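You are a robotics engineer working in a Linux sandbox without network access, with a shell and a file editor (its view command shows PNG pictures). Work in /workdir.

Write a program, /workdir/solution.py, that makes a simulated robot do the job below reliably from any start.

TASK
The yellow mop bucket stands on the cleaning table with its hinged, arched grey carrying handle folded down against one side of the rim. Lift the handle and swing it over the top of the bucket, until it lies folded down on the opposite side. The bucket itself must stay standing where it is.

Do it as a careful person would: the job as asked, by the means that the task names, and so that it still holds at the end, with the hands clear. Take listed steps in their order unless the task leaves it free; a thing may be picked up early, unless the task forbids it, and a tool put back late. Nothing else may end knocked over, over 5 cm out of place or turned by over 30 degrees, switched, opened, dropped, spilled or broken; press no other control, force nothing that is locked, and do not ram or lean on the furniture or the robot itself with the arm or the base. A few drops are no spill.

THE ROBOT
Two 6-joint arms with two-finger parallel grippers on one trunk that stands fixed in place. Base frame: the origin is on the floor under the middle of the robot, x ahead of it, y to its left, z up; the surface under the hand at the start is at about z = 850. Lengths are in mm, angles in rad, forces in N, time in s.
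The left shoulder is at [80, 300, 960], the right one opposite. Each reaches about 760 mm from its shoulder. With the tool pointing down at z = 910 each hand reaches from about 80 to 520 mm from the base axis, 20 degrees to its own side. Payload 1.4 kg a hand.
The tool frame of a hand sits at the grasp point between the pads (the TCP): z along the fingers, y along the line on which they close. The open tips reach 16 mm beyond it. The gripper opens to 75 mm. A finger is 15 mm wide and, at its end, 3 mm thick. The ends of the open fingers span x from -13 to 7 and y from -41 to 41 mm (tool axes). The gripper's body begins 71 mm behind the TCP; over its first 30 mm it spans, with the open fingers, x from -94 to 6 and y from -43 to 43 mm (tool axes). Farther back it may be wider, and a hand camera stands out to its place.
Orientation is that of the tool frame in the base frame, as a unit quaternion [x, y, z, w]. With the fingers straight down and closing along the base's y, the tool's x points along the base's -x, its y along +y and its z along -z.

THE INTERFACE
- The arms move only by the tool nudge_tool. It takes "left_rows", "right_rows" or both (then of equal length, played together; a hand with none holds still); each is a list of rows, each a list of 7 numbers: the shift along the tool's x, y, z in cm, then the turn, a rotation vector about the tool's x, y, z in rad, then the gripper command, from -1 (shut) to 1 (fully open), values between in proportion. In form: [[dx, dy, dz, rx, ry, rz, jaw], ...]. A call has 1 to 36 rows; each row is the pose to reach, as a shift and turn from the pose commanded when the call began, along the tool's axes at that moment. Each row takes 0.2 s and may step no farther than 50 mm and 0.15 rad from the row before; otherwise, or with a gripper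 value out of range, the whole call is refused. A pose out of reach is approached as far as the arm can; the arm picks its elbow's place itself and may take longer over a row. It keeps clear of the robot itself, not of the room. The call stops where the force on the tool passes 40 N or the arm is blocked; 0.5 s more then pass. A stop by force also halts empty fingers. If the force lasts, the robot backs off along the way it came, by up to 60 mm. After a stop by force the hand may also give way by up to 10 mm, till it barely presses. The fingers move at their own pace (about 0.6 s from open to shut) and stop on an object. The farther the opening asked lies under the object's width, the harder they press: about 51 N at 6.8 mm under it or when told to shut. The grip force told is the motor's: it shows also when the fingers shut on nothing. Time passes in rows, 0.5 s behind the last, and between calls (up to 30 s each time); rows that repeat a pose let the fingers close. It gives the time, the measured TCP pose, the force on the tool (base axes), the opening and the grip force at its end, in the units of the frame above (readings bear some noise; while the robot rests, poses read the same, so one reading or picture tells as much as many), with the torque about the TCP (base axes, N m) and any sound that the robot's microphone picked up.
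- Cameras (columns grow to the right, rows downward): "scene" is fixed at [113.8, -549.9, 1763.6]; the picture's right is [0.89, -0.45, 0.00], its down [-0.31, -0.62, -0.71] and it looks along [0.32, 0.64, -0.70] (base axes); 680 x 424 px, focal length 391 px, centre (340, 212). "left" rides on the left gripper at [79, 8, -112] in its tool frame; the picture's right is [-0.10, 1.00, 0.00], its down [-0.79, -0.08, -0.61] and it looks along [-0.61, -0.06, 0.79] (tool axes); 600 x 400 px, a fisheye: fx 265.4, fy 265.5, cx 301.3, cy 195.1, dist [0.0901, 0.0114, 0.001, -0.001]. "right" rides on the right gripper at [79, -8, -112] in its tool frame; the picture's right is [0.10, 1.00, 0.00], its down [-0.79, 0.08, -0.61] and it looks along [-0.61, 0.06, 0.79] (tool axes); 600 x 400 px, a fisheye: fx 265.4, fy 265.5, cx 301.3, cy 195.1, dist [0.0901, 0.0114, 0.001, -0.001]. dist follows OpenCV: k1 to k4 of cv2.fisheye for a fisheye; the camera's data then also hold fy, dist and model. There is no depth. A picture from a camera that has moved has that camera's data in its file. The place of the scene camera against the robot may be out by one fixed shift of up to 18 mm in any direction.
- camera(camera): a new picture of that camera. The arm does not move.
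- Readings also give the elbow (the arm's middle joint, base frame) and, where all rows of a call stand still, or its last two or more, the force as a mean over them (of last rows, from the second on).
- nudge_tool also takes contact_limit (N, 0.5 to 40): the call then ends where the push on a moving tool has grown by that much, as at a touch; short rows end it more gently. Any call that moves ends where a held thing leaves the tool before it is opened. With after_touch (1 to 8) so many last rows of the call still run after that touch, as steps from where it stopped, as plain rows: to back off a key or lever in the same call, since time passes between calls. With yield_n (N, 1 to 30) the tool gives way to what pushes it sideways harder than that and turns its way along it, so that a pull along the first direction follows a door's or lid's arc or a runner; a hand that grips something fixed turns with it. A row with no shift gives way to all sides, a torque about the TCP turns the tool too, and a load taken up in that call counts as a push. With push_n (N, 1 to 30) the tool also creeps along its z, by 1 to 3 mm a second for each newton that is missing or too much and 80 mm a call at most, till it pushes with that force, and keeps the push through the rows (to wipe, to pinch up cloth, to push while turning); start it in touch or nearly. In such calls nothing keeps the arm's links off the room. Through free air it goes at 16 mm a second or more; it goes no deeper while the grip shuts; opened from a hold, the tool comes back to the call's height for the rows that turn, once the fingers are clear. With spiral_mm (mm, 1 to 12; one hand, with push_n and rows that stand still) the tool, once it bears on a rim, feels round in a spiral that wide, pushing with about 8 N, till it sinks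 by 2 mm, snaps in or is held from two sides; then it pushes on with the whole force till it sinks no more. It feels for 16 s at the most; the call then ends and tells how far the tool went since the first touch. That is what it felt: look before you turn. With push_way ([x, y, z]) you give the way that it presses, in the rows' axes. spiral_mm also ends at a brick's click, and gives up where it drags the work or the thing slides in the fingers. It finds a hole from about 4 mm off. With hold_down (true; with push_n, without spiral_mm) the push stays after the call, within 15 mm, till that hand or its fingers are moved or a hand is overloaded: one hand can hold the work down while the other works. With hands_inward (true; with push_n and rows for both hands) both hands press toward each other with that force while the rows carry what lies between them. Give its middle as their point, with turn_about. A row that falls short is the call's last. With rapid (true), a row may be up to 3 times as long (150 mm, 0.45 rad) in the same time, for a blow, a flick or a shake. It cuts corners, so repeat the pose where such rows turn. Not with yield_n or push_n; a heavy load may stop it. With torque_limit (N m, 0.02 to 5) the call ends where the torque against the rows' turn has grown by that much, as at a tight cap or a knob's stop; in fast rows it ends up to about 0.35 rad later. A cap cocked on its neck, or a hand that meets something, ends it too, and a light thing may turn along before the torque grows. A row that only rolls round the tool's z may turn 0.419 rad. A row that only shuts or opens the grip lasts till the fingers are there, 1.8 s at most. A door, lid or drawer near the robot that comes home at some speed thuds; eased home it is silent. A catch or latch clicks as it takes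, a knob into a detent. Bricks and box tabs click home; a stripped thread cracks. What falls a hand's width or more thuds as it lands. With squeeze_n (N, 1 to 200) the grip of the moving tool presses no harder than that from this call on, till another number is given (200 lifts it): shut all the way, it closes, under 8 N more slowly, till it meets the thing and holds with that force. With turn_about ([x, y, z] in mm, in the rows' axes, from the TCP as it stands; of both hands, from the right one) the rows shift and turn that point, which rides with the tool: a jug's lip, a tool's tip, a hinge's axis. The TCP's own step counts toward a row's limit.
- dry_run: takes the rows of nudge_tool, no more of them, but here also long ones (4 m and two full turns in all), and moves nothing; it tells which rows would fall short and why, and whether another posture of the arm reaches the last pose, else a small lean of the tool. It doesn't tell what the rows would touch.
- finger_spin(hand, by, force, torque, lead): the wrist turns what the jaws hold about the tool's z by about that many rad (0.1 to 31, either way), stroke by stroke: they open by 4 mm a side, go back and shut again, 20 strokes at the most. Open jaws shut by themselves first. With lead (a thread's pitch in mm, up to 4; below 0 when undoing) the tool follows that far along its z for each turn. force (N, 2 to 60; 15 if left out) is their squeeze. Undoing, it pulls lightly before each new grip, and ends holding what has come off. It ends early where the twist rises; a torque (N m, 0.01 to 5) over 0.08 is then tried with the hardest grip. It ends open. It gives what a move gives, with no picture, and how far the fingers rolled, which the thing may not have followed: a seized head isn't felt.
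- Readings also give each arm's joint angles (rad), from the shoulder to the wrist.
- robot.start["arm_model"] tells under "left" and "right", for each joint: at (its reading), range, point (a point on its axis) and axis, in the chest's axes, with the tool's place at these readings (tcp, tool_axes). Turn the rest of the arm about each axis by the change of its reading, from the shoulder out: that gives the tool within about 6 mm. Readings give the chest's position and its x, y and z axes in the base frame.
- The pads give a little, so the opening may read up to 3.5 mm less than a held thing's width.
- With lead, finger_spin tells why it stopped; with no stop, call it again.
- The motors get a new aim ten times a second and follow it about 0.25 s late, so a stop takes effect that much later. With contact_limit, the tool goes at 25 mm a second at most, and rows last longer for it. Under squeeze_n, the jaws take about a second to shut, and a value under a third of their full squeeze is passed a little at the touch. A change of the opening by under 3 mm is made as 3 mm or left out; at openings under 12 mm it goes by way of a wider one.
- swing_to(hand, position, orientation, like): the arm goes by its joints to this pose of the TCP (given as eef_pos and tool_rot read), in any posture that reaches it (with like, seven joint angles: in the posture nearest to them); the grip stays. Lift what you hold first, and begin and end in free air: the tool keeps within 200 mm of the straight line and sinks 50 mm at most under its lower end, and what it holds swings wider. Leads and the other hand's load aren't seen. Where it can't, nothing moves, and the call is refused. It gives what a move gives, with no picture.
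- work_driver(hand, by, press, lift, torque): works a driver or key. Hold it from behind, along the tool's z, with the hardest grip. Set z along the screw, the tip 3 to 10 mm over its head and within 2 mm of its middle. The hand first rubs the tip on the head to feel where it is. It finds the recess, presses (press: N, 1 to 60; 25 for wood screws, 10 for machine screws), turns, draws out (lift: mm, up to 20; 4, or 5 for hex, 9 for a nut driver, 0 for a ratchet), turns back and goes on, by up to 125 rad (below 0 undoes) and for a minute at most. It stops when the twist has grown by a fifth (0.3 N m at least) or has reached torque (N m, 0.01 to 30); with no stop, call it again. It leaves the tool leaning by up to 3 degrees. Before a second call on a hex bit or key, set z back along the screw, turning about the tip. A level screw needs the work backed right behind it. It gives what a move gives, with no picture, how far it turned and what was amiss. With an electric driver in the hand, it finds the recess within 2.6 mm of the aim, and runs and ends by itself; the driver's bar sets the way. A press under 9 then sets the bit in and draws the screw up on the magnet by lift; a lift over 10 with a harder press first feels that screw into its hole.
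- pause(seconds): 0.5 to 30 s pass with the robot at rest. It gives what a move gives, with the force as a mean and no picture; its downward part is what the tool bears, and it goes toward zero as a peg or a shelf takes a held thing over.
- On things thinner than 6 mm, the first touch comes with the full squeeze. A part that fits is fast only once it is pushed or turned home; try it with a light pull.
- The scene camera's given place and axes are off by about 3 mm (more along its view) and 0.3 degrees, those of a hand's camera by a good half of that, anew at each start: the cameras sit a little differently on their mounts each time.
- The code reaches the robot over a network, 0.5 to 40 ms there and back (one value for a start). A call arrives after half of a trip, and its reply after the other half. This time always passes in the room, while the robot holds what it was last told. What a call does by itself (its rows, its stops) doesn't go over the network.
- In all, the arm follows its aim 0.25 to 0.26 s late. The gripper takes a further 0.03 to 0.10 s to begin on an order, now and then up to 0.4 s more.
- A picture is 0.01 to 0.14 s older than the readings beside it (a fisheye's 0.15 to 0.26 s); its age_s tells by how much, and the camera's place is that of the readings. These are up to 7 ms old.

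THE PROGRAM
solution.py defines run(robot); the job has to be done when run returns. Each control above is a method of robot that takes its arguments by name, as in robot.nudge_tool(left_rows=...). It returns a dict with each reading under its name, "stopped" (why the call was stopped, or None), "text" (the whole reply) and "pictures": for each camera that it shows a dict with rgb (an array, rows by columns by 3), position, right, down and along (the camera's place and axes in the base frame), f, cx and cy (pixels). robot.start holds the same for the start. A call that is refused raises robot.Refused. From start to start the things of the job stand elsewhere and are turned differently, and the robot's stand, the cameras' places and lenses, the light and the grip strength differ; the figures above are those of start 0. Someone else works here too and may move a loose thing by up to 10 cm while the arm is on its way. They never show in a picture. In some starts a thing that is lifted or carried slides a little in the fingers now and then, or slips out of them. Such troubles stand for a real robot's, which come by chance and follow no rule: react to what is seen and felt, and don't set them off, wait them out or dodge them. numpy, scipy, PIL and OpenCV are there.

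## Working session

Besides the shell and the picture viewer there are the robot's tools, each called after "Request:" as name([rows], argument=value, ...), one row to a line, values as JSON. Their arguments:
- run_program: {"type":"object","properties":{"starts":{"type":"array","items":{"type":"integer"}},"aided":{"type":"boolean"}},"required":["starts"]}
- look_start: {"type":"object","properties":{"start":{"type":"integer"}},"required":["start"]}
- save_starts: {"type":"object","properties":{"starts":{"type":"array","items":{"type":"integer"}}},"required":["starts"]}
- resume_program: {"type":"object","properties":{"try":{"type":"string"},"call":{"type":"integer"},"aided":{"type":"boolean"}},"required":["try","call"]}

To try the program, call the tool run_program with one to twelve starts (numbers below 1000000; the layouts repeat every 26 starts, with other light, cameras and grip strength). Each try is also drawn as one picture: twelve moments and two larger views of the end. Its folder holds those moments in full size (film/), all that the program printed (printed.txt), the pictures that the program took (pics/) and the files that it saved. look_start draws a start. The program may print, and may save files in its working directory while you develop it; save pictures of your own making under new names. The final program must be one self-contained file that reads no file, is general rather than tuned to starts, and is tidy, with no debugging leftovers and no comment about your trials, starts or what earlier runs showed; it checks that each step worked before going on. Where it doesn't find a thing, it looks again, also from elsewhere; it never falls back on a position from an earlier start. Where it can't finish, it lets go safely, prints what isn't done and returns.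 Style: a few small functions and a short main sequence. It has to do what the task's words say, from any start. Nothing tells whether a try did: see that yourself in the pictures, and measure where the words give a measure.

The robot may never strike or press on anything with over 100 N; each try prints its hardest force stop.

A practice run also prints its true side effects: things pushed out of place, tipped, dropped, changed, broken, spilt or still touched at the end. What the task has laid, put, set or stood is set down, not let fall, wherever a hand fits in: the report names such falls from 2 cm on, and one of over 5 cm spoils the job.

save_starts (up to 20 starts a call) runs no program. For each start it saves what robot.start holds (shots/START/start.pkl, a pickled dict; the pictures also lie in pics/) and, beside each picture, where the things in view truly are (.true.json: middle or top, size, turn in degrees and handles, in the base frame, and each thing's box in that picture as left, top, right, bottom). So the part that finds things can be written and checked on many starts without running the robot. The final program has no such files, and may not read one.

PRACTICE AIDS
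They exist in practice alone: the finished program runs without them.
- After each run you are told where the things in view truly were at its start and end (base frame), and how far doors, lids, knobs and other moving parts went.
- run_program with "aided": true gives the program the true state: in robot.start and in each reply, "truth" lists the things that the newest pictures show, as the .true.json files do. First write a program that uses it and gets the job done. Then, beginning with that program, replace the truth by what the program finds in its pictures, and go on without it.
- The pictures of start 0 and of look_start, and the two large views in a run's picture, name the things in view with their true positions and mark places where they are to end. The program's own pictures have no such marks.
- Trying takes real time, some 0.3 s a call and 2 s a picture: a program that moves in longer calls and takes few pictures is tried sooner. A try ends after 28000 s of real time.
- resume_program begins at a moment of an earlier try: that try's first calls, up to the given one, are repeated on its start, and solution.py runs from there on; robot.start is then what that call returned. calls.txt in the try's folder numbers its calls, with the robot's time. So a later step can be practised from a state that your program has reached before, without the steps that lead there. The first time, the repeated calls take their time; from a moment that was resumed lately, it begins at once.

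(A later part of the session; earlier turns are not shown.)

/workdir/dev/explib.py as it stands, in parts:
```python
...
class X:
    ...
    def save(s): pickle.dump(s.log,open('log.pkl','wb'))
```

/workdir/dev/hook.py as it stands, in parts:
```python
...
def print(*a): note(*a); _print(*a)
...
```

Request:
run_program(starts=[110,111,112,113,114,115,116,117,118,119,120,121])

```text
start 110: the program ran to its end; ended at 75 s after 87 calls; force stops 0; side effects: none; picture: runs/022_start110/film.png
truly, at the start (base frame, mm): mop bucket handle middle [538.0, 42.0, 1091.0], turned to 93.0 degrees (shut 93.0, open -93.0); sponge middle [490.0, 450.0, 866.0]; mop bucket middle [529.0, 134.0, 995.0], turned 6.0 degrees; spray bottle middle [690.0, -200.0, 985.0], turned -90.0 degrees; spray bottle trigger middle [690.0, -163.0, 1075.0], turned to -0.0 degrees (shut 0.0, open 20.0); water jug middle [730.0, 400.0, 922.0], turned -90.0 degrees
truly, at the end (base frame, mm): mop bucket handle middle [520.0, 226.0, 1091.0], turned to -93.0 degrees (shut 93.0, open -93.0); sponge middle [490.0, 450.0, 866.0]; mop bucket middle [529.0, 134.0, 995.0], turned 6.0 degrees
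truly, parts that move: mop bucket handle turns from 93 (shut) to -93 (open) degrees: 93 at the start, -93 to 93 on the way, -93 at the end; spray bottle trigger turns from 0 (shut) to 20 (open) degrees: -0 at the start, -0 to -0 on the way, -0 at the end
The handle lies folded down on the other side.

start 111: the program ran to its end; ended at 75 s after 86 calls; force stops 0; side effects: none; picture: runs/022_start111/film.png
truly, at the start (base frame, mm): mop bucket handle middle [545.0, 50.0, 1091.0], turned to 93.0 degrees (shut 93.0, open -93.0); sponge middle [490.0, 500.0, 866.0]; mop bucket middle [526.0, 141.0, 995.0], turned 12.0 degrees; spray bottle middle [690.0, -150.0, 985.0], turned -90.0 degrees; spray bottle trigger middle [690.0, -113.0, 1075.0], turned to -0.0 degrees (shut 0.0, open 20.0)
truly, at the end (base frame, mm): mop bucket handle middle [507.0, 232.0, 1091.0], turned to -93.0 degrees (shut 93.0, open -93.0); sponge middle [490.0, 500.0, 866.0]; mop bucket middle [526.0, 141.0, 995.0], turned 12.0 degrees
truly, parts that move: mop bucket handle turns from 93 (shut) to -93 (open) degrees: 93 at the start, -93 to 93 on the way, -93 at the end; spray bottle trigger turns from 0 (shut) to 20 (open) degrees: -0 at the start, -0 to -0 on the way, -0 at the end
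The handle lies folded down on the other side.

start 112: the program ran to its end; ended at 72 s after 85 calls; force stops 0; side effects: none; picture: runs/022_start112/film.png
truly, at the start (base frame, mm): mop bucket handle middle [614.0, -54.0, 1091.0], turned to 93.0 degrees (shut 93.0, open -93.0); sponge middle [540.0, 400.0, 866.0]; spray bottle middle [740.0, -250.0, 985.0], turned -90.0 degrees; mop bucket middle [615.0, 39.0, 995.0], turned -1.0 degrees; water jug middle [780.0, 350.0, 922.0], turned -90.0 degrees; spray bottle trigger middle [740.0, -213.0, 1075.0], turned to -0.0 degrees (shut 0.0, open 20.0)
truly, at the end (base frame, mm): mop bucket handle middle [616.0, 132.0, 1091.0], turned to -93.0 degrees (shut 93.0, open -93.0); sponge middle [540.0, 400.0, 866.0]
truly, parts that move: mop bucket handle turns from 93 (shut) to -93 (open) degrees: 93 at the start, -93 to 93 on the way, -93 at the end; spray bottle trigger turns from 0 (shut) to 20 (open) degrees: -0 at the start, -0 to -0 on the way, -0 at the end
The handle lies folded down on the other side.

start 113: the program ran to its end; ended at 71 s after 82 calls; force stops 0; side effects: none; picture: runs/022_start113/film.png
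truly, at the start (base frame, mm): mop bucket handle middle [581.0, -46.0, 1091.0], turned to 93.0 degrees (shut 93.0, open -93.0); sponge middle [540.0, 450.0, 866.0]; mop bucket middle [584.0, 47.0, 995.0], turned -2.0 degrees; spray bottle middle [740.0, -200.0, 985.0], turned -90.0 degrees; water jug middle [780.0, 400.0, 922.0], turned -90.0 degrees; spray bottle trigger middle [740.0, -163.0, 1075.0], turned to -0.0 degrees (shut 0.0, open 20.0)
truly, at the end (base frame, mm): mop bucket handle middle [587.0, 140.0, 1091.0], turned to -93.0 degrees (shut 93.0, open -93.0); sponge middle [540.0, 450.0, 866.0]
truly, parts that move: mop bucket handle turns from 93 (shut) to -93 (open) degrees: 93 at the start, -93 to 93 on the way, -93 at the end; spray bottle trigger turns from 0 (shut) to 20 (open) degrees: -0 at the start, -0 to -0 on the way, -0 at the end
The handle lies folded down on the other side.

start 114: the program ran to its end; ended at 77 s after 85 calls; force stops 0; side effects: none; picture: runs/022_start114/film.png
truly, at the start (base frame, mm): mop bucket handle middle [600.0, -75.0, 1091.0], turned to 93.0 degrees (shut 93.0, open -93.0); sponge middle [490.0, 350.0, 866.0]; spray bottle middle [690.0, -300.0, 985.0], turned -90.0 degrees; spray bottle trigger middle [690.0, -263.0, 1075.0], turned to -0.0 degrees (shut 0.0, open 20.0); mop bucket middle [579.0, 15.0, 995.0], turned 13.0 degrees
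truly, at the end (base frame, mm): mop bucket handle middle [558.0, 105.0, 1091.0], turned to -93.0 degrees (shut 93.0, open -93.0); sponge middle [490.0, 350.0, 866.0]
truly, parts that move: mop bucket handle turns from 93 (shut) to -93 (open) degrees: 93 at the start, -93 to 93 on the way, -93 at the end; spray bottle trigger turns from 0 (shut) to 20 (open) degrees: -0 at the start, -0 to -0 on the way, -0 at the end
The handle lies folded down on the other side.

start 115: the program ran to its end; ended at 79 s after 91 calls; force stops 0; side effects: none; picture: runs/022_start115/film.png
truly, at the start (base frame, mm): mop bucket handle middle [617.0, -38.0, 1091.0], turned to 93.0 degrees (shut 93.0, open -93.0); sponge middle [540.0, 450.0, 866.0]; spray bottle middle [740.0, -200.0, 985.0], turned -90.0 degrees; mop bucket middle [632.0, 53.0, 995.0], turned -10.0 degrees; water jug middle [780.0, 400.0, 922.0], turned -90.0 degrees; spray bottle trigger middle [740.0, -163.0, 1075.0], turned to -0.0 degrees (shut 0.0, open 20.0)
truly, at the end (base frame, mm): mop bucket handle middle [647.0, 144.0, 1091.0], turned to -93.0 degrees (shut 93.0, open -93.0); sponge middle [540.0, 450.0, 866.0]
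truly, parts that move: mop bucket handle turns from 93 (shut) to -93 (open) degrees: 93 at the start, -93 to 93 on the way, -93 at the end; spray bottle trigger turns from 0 (shut) to 20 (open) degrees: -0 at the start, -0 to -0 on the way, -0 at the end
The handle lies folded down on the other side.

start 116: the program ran to its end; ended at 74 s after 84 calls; force stops 0; side effects: none; picture: runs/022_start116/film.png
truly, at the start (base frame, mm): mop bucket handle middle [601.0, -152.0, 1091.0], turned to 93.0 degrees (shut 93.0, open -93.0); sponge middle [490.0, 350.0, 866.0]; spray bottle middle [690.0, -300.0, 985.0], turned -90.0 degrees; mop bucket middle [588.0, -60.0, 995.0], turned 8.0 degrees; water jug middle [730.0, 300.0, 922.0], turned -90.0 degrees; spray bottle trigger middle [690.0, -263.0, 1075.0], turned to -0.0 degrees (shut 0.0, open 20.0)
truly, at the end (base frame, mm): mop bucket handle middle [575.0, 32.0, 1091.0], turned to -93.0 degrees (shut 93.0, open -93.0); sponge middle [490.0, 350.0, 866.0]
truly, parts that move: mop bucket handle turns from 93 (shut) to -93 (open) degrees: 93 at the start, -93 to 93 on the way, -93 at the end; spray bottle trigger turns from 0 (shut) to 20 (open) degrees: -0 at the start, -0 to -0 on the way, -0 at the end
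The handle lies folded down on the other side.

start 117: the program ran to its end; ended at 75 s after 86 calls; force stops 0; side effects: none; picture: runs/022_start117/film.png
truly, at the start (base frame, mm): mop bucket handle middle [545.0, 7.0, 1091.0], turned to 93.0 degrees (shut 93.0, open -93.0); sponge middle [540.0, 500.0, 866.0]; mop bucket middle [559.0, 99.0, 995.0], turned -9.0 degrees; spray bottle middle [740.0, -150.0, 985.0], turned -90.0 degrees; water jug middle [780.0, 450.0, 922.0], turned -90.0 degrees; spray bottle trigger middle [740.0, -113.0, 1075.0], turned to -0.0 degrees (shut 0.0, open 20.0)
truly, at the end (base frame, mm): mop bucket handle middle [573.0, 191.0, 1091.0], turned to -93.0 degrees (shut 93.0, open -93.0); sponge middle [540.0, 500.0, 866.0]
truly, parts that move: mop bucket handle turns from 93 (shut) to -93 (open) degrees: 93 at the start, -93 to 93 on the way, -93 at the end; spray bottle trigger turns from 0 (shut) to 20 (open) degrees: -0 at the start, -0 to -0 on the way, -0 at the end
The handle lies folded down on the other side.

start 118: the program ran to its end; ended at 73 s after 86 calls; force stops 0; side effects: none; picture: runs/022_start118/film.png
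truly, at the start (base frame, mm): mop bucket handle middle [548.0, -48.0, 1091.0], turned to 93.0 degrees (shut 93.0, open -93.0); sponge middle [540.0, 400.0, 866.0]; mop bucket middle [555.0, 44.0, 995.0], turned -4.0 degrees; spray bottle middle [740.0, -250.0, 985.0], turned -90.0 degrees; water jug middle [780.0, 350.0, 922.0], turned -90.0 degrees; spray bottle trigger middle [740.0, -213.0, 1075.0], turned to -0.0 degrees (shut 0.0, open 20.0)
truly, at the end (base frame, mm): mop bucket handle middle [562.0, 136.0, 1091.0], turned to -93.0 degrees (shut 93.0, open -93.0); sponge middle [540.0, 400.0, 866.0]
truly, parts that move: mop bucket handle turns from 93 (shut) to -93 (open) degrees: 93 at the start, -93 to 93 on the way, -93 at the end; spray bottle trigger turns from 0 (shut) to 20 (open) degrees: -0 at the start, -0 to -0 on the way, -0 at the end
The handle lies folded down on the other side.

start 119: the program ran to its end; ended at 73 s after 86 calls; force stops 0; side effects: none; picture: runs/022_start119/film.png
truly, at the start (base frame, mm): mop bucket handle middle [514.0, -61.0, 1091.0], turned to 93.0 degrees (shut 93.0, open -93.0); sponge middle [490.0, 350.0, 866.0]; spray bottle middle [690.0, -300.0, 985.0], turned -90.0 degrees; mop bucket middle [532.0, 30.0, 995.0], turned -11.0 degrees; water jug middle [730.0, 300.0, 922.0], turned -90.0 degrees; spray bottle trigger middle [690.0, -263.0, 1075.0], turned to -0.0 degrees (shut 0.0, open 20.0)
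truly, at the end (base frame, mm): mop bucket handle middle [550.0, 121.0, 1091.0], turned to -93.0 degrees (shut 93.0, open -93.0); sponge middle [490.0, 350.0, 866.0]
truly, parts that move: mop bucket handle turns from 93 (shut) to -93 (open) degrees: 93 at the start, -93 to 93 on the way, -93 at the end; spray bottle trigger turns from 0 (shut) to 20 (open) degrees: -0 at the start, -0 to -0 on the way, -0 at the end
The handle lies folded down on the other side.

start 120: the program ran to its end; ended at 69 s after 81 calls; force stops 0; side effects: none; picture: runs/022_start120/film.png
truly, at the start (base frame, mm): mop bucket handle middle [518.0, 50.0, 1091.0], turned to 93.0 degrees (shut 93.0, open -93.0); mop bucket middle [526.0, 142.0, 995.0], turned -5.0 degrees; sponge middle [540.0, 500.0, 866.0]; spray bottle middle [740.0, -150.0, 985.0], turned -90.0 degrees; spray bottle trigger middle [740.0, -113.0, 1075.0], turned to -0.0 degrees (shut 0.0, open 20.0)
truly, at the end (base frame, mm): mop bucket handle middle [534.0, 234.0, 1091.0], turned to -93.0 degrees (shut 93.0, open -93.0); sponge middle [540.0, 500.0, 866.0]; mop bucket middle [526.0, 142.0, 995.0], turned -5.0 degrees
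truly, parts that move: mop bucket handle turns from 93 (shut) to -93 (open) degrees: 93 at the start, -93 to 93 on the way, -93 at the end; spray bottle trigger turns from 0 (shut) to 20 (open) degrees: -0 at the start, -0 to -0 on the way, -0 at the end
The handle lies folded down on the other side.

start 121: the program ran to its end; ended at 75 s after 83 calls; force stops 0; side effects: none; picture: runs/022_start121/film.png
truly, at the start (base frame, mm): mop bucket handle middle [559.0, -44.0, 1091.0], turned to 93.0 degrees (shut 93.0, open -93.0); sponge middle [490.0, 400.0, 866.0]; spray bottle middle [690.0, -250.0, 985.0], turned -90.0 degrees; mop bucket middle [528.0, 43.0, 995.0], turned 20.0 degrees; water jug middle [730.0, 350.0, 922.0], turned -90.0 degrees; spray bottle trigger middle [690.0, -213.0, 1075.0], turned to -0.0 degrees (shut 0.0, open 20.0)
truly, at the end (base frame, mm): mop bucket handle middle [497.0, 130.0, 1091.0], turned to -93.0 degrees (shut 93.0, open -93.0); sponge middle [490.0, 400.0, 866.0]
truly, parts that move: mop bucket handle turns from 93 (shut) to -93 (open) degrees: 93 at the start, -93 to 93 on the way, -93 at the end; spray bottle trigger turns from 0 (shut) to 20 (open) degrees: -0 at the start, -0 to -0 on the way, -0 at the end
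The handle lies folded down on the other side.
```

```bash
cd /workdir && python3 - <<'EOF'
import glob,re
from PIL import Image, ImageDraw
ds=sorted(glob.glob('runs/019_*')+glob.glob('runs/02[012]_*'),key=lambda d:int(re.search(r'start(\d+)',d)[1]))
print(len(ds))
for name,k in (('71',-5),('79',-4)):
    W=Image.new('RGB',(8*230,6*190))
    for i,d in enumerate(ds):
        hand='left' if len(glob.glob(d+'/pics/*_left.png'))>len(glob.glob(d+'/pics/*_right.png')) else 'right'
        f=sorted(glob.glob(d+'/pics/*_%s.png'%hand))[k]
        im=Image.open(f).convert('RGB').crop((230,80,380,204)).resize((230,190),Image.BICUBIC).point(lambda v:int(255*(v/255)**0.7))
        ImageDraw.Draw(im).text((3,175),d.split('start')[1],fill=(255,0,0))
        W.paste(im,((i%8)*230,(i//8)*190))
    W.save(f'/tmp/low{name}.png')
EOF
grep -l Setback runs/019_*/printed.txt runs/02[012]_*/printed.txt; md5sum solution.py dev/final_v3.py
```

```text
48
runs/019_start77/printed.txt
205f8f7e24d1ab99729d23f047acfaf3  solution.py
205f8f7e24d1ab99729d23f047acfaf3  dev/final_v3.py
```

View /workdir/runs/022_start121/film.png

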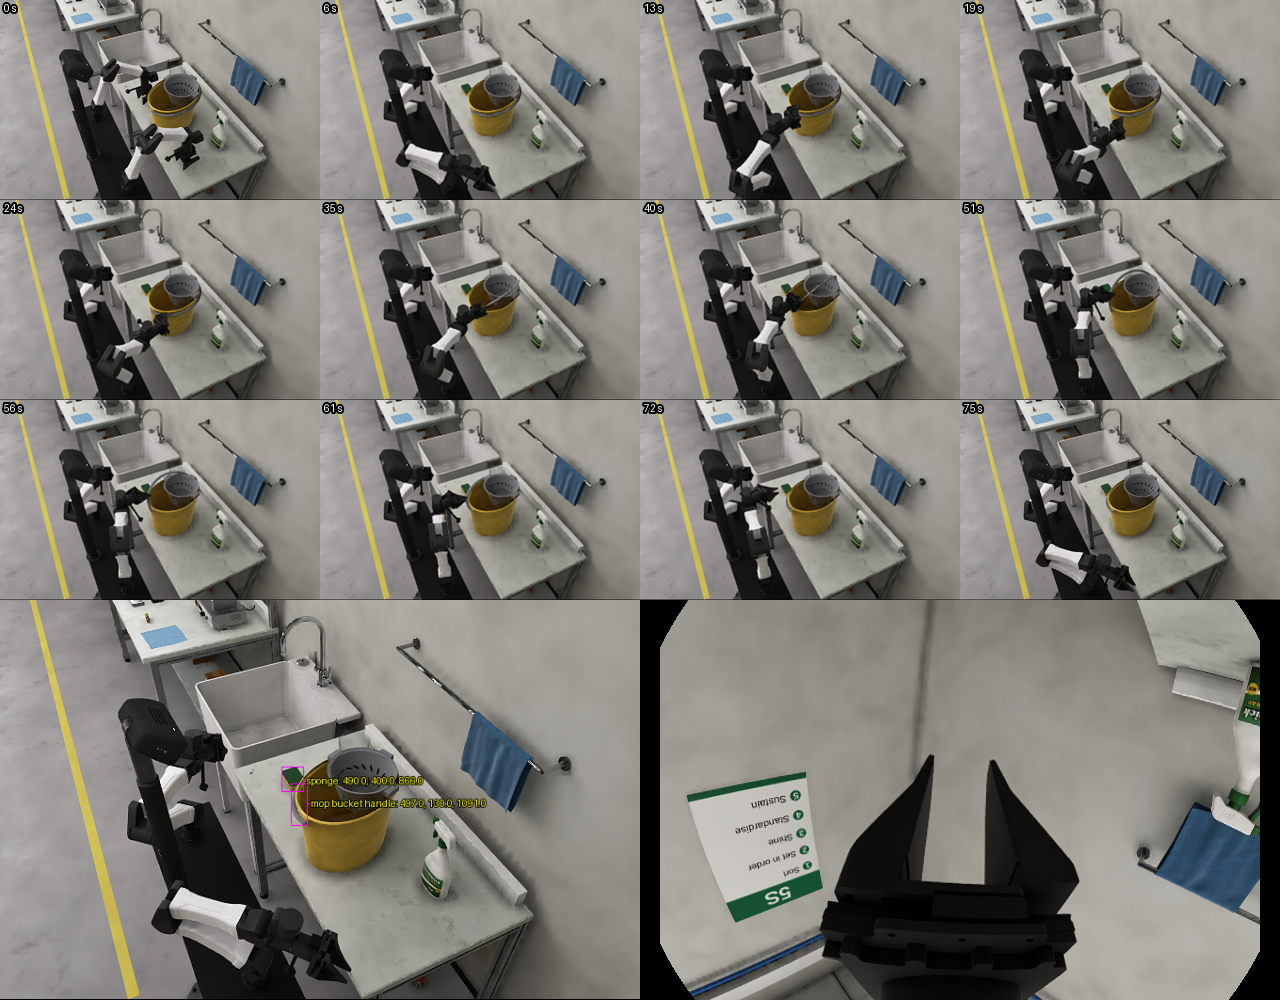

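View /tmp/low71.png

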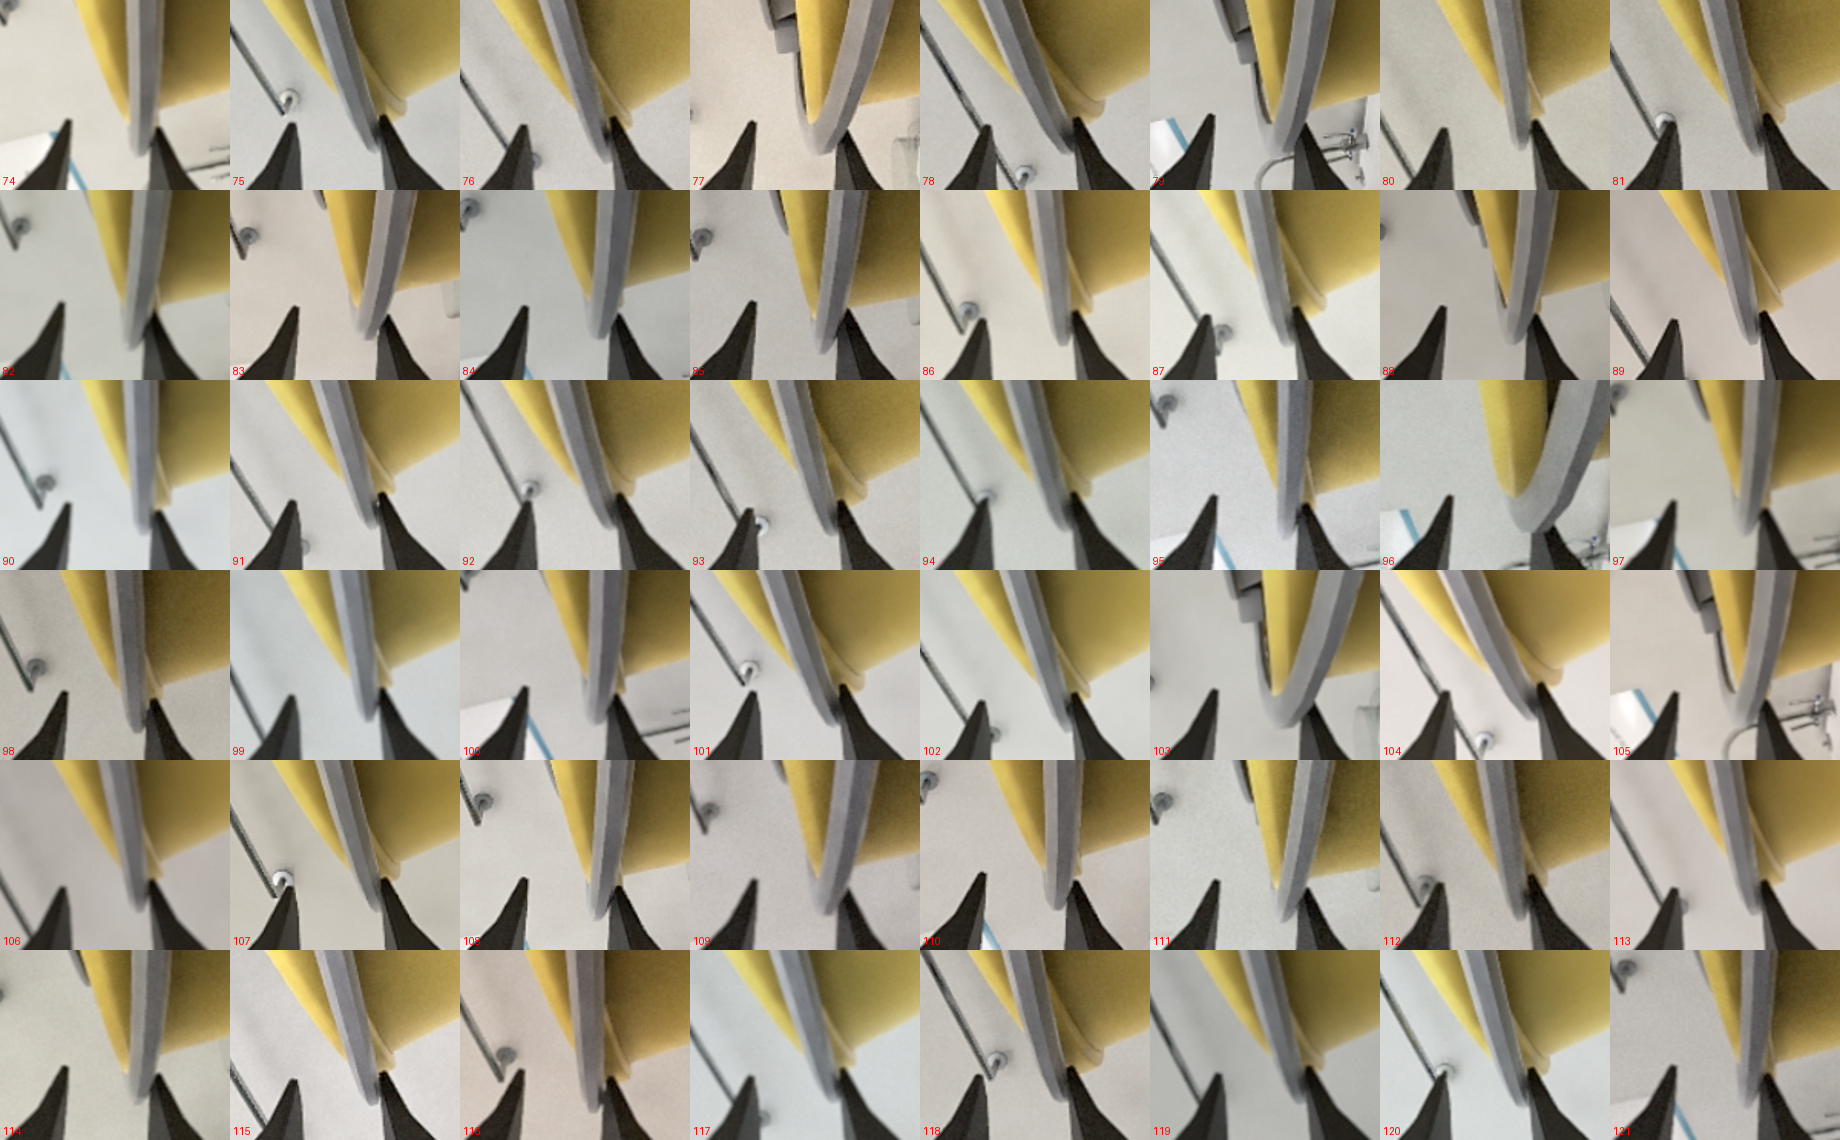

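View /tmp/low79.png

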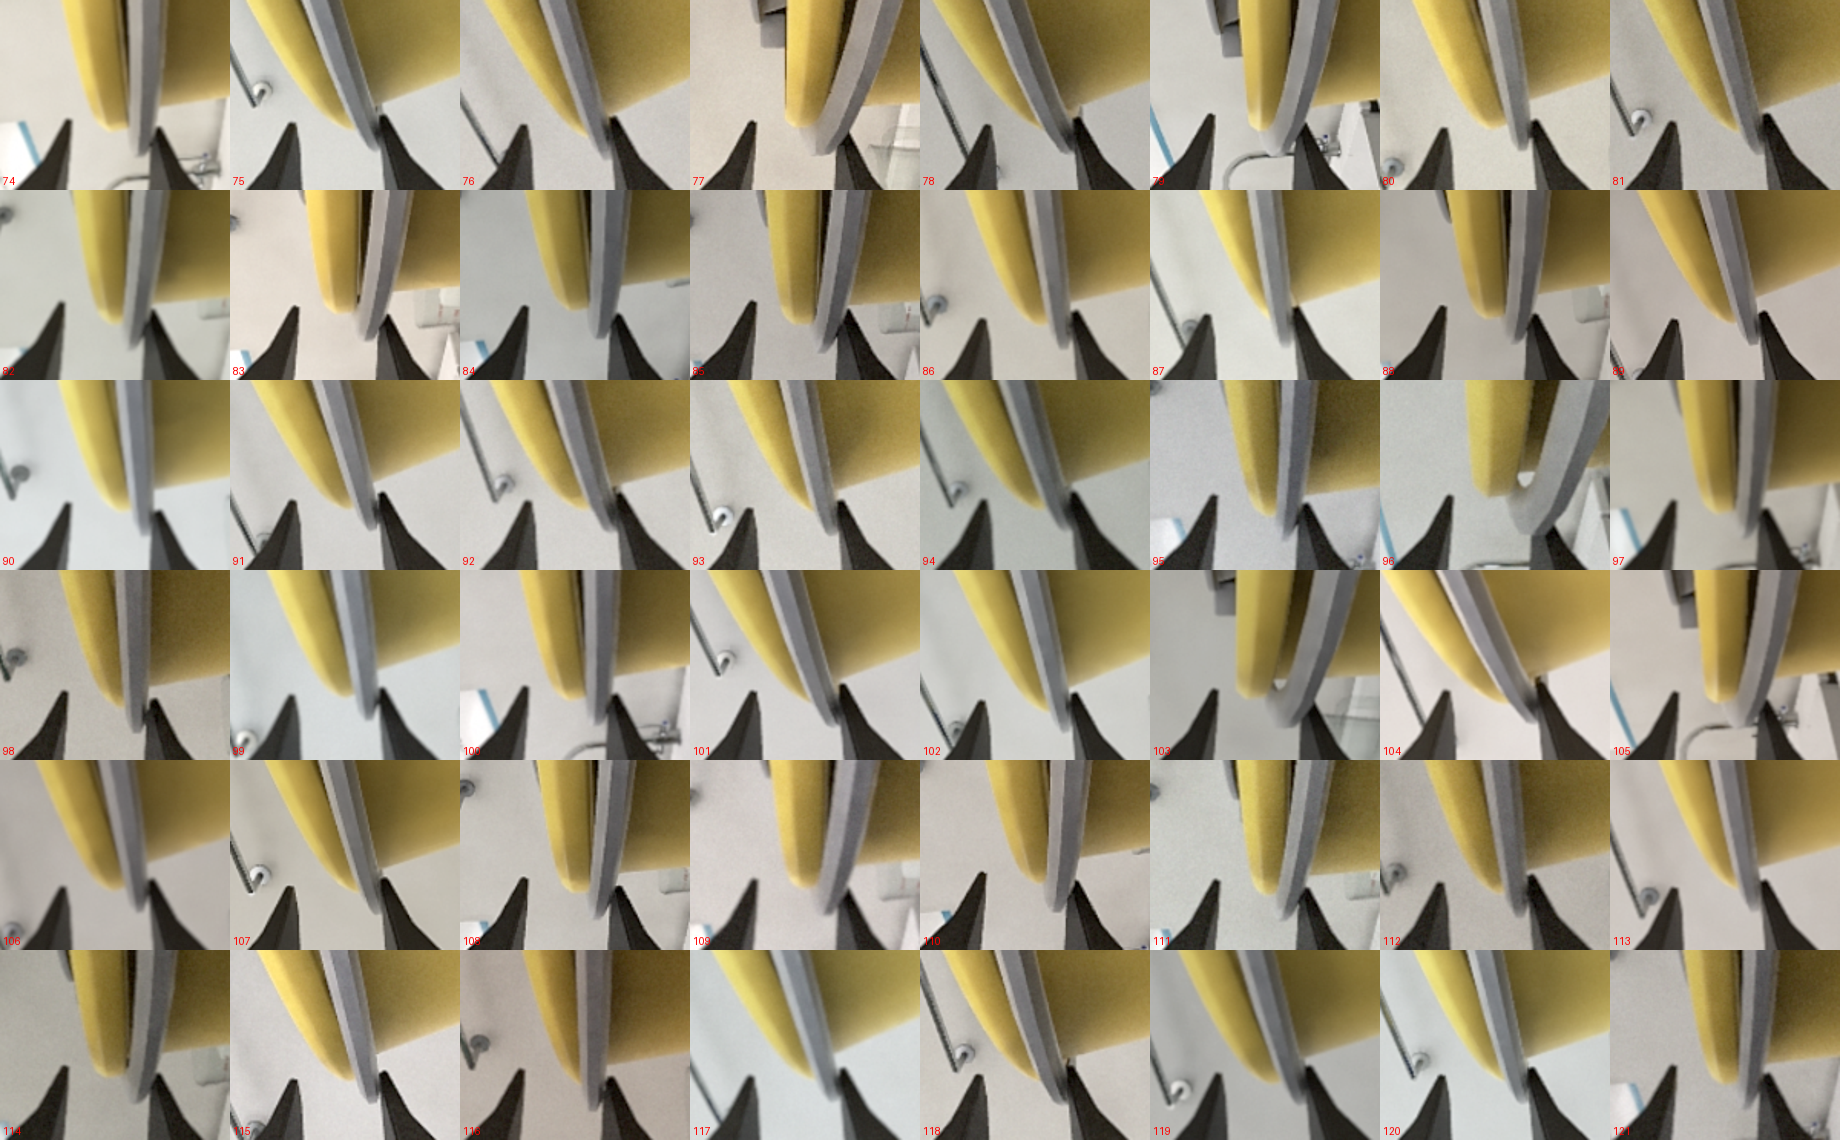

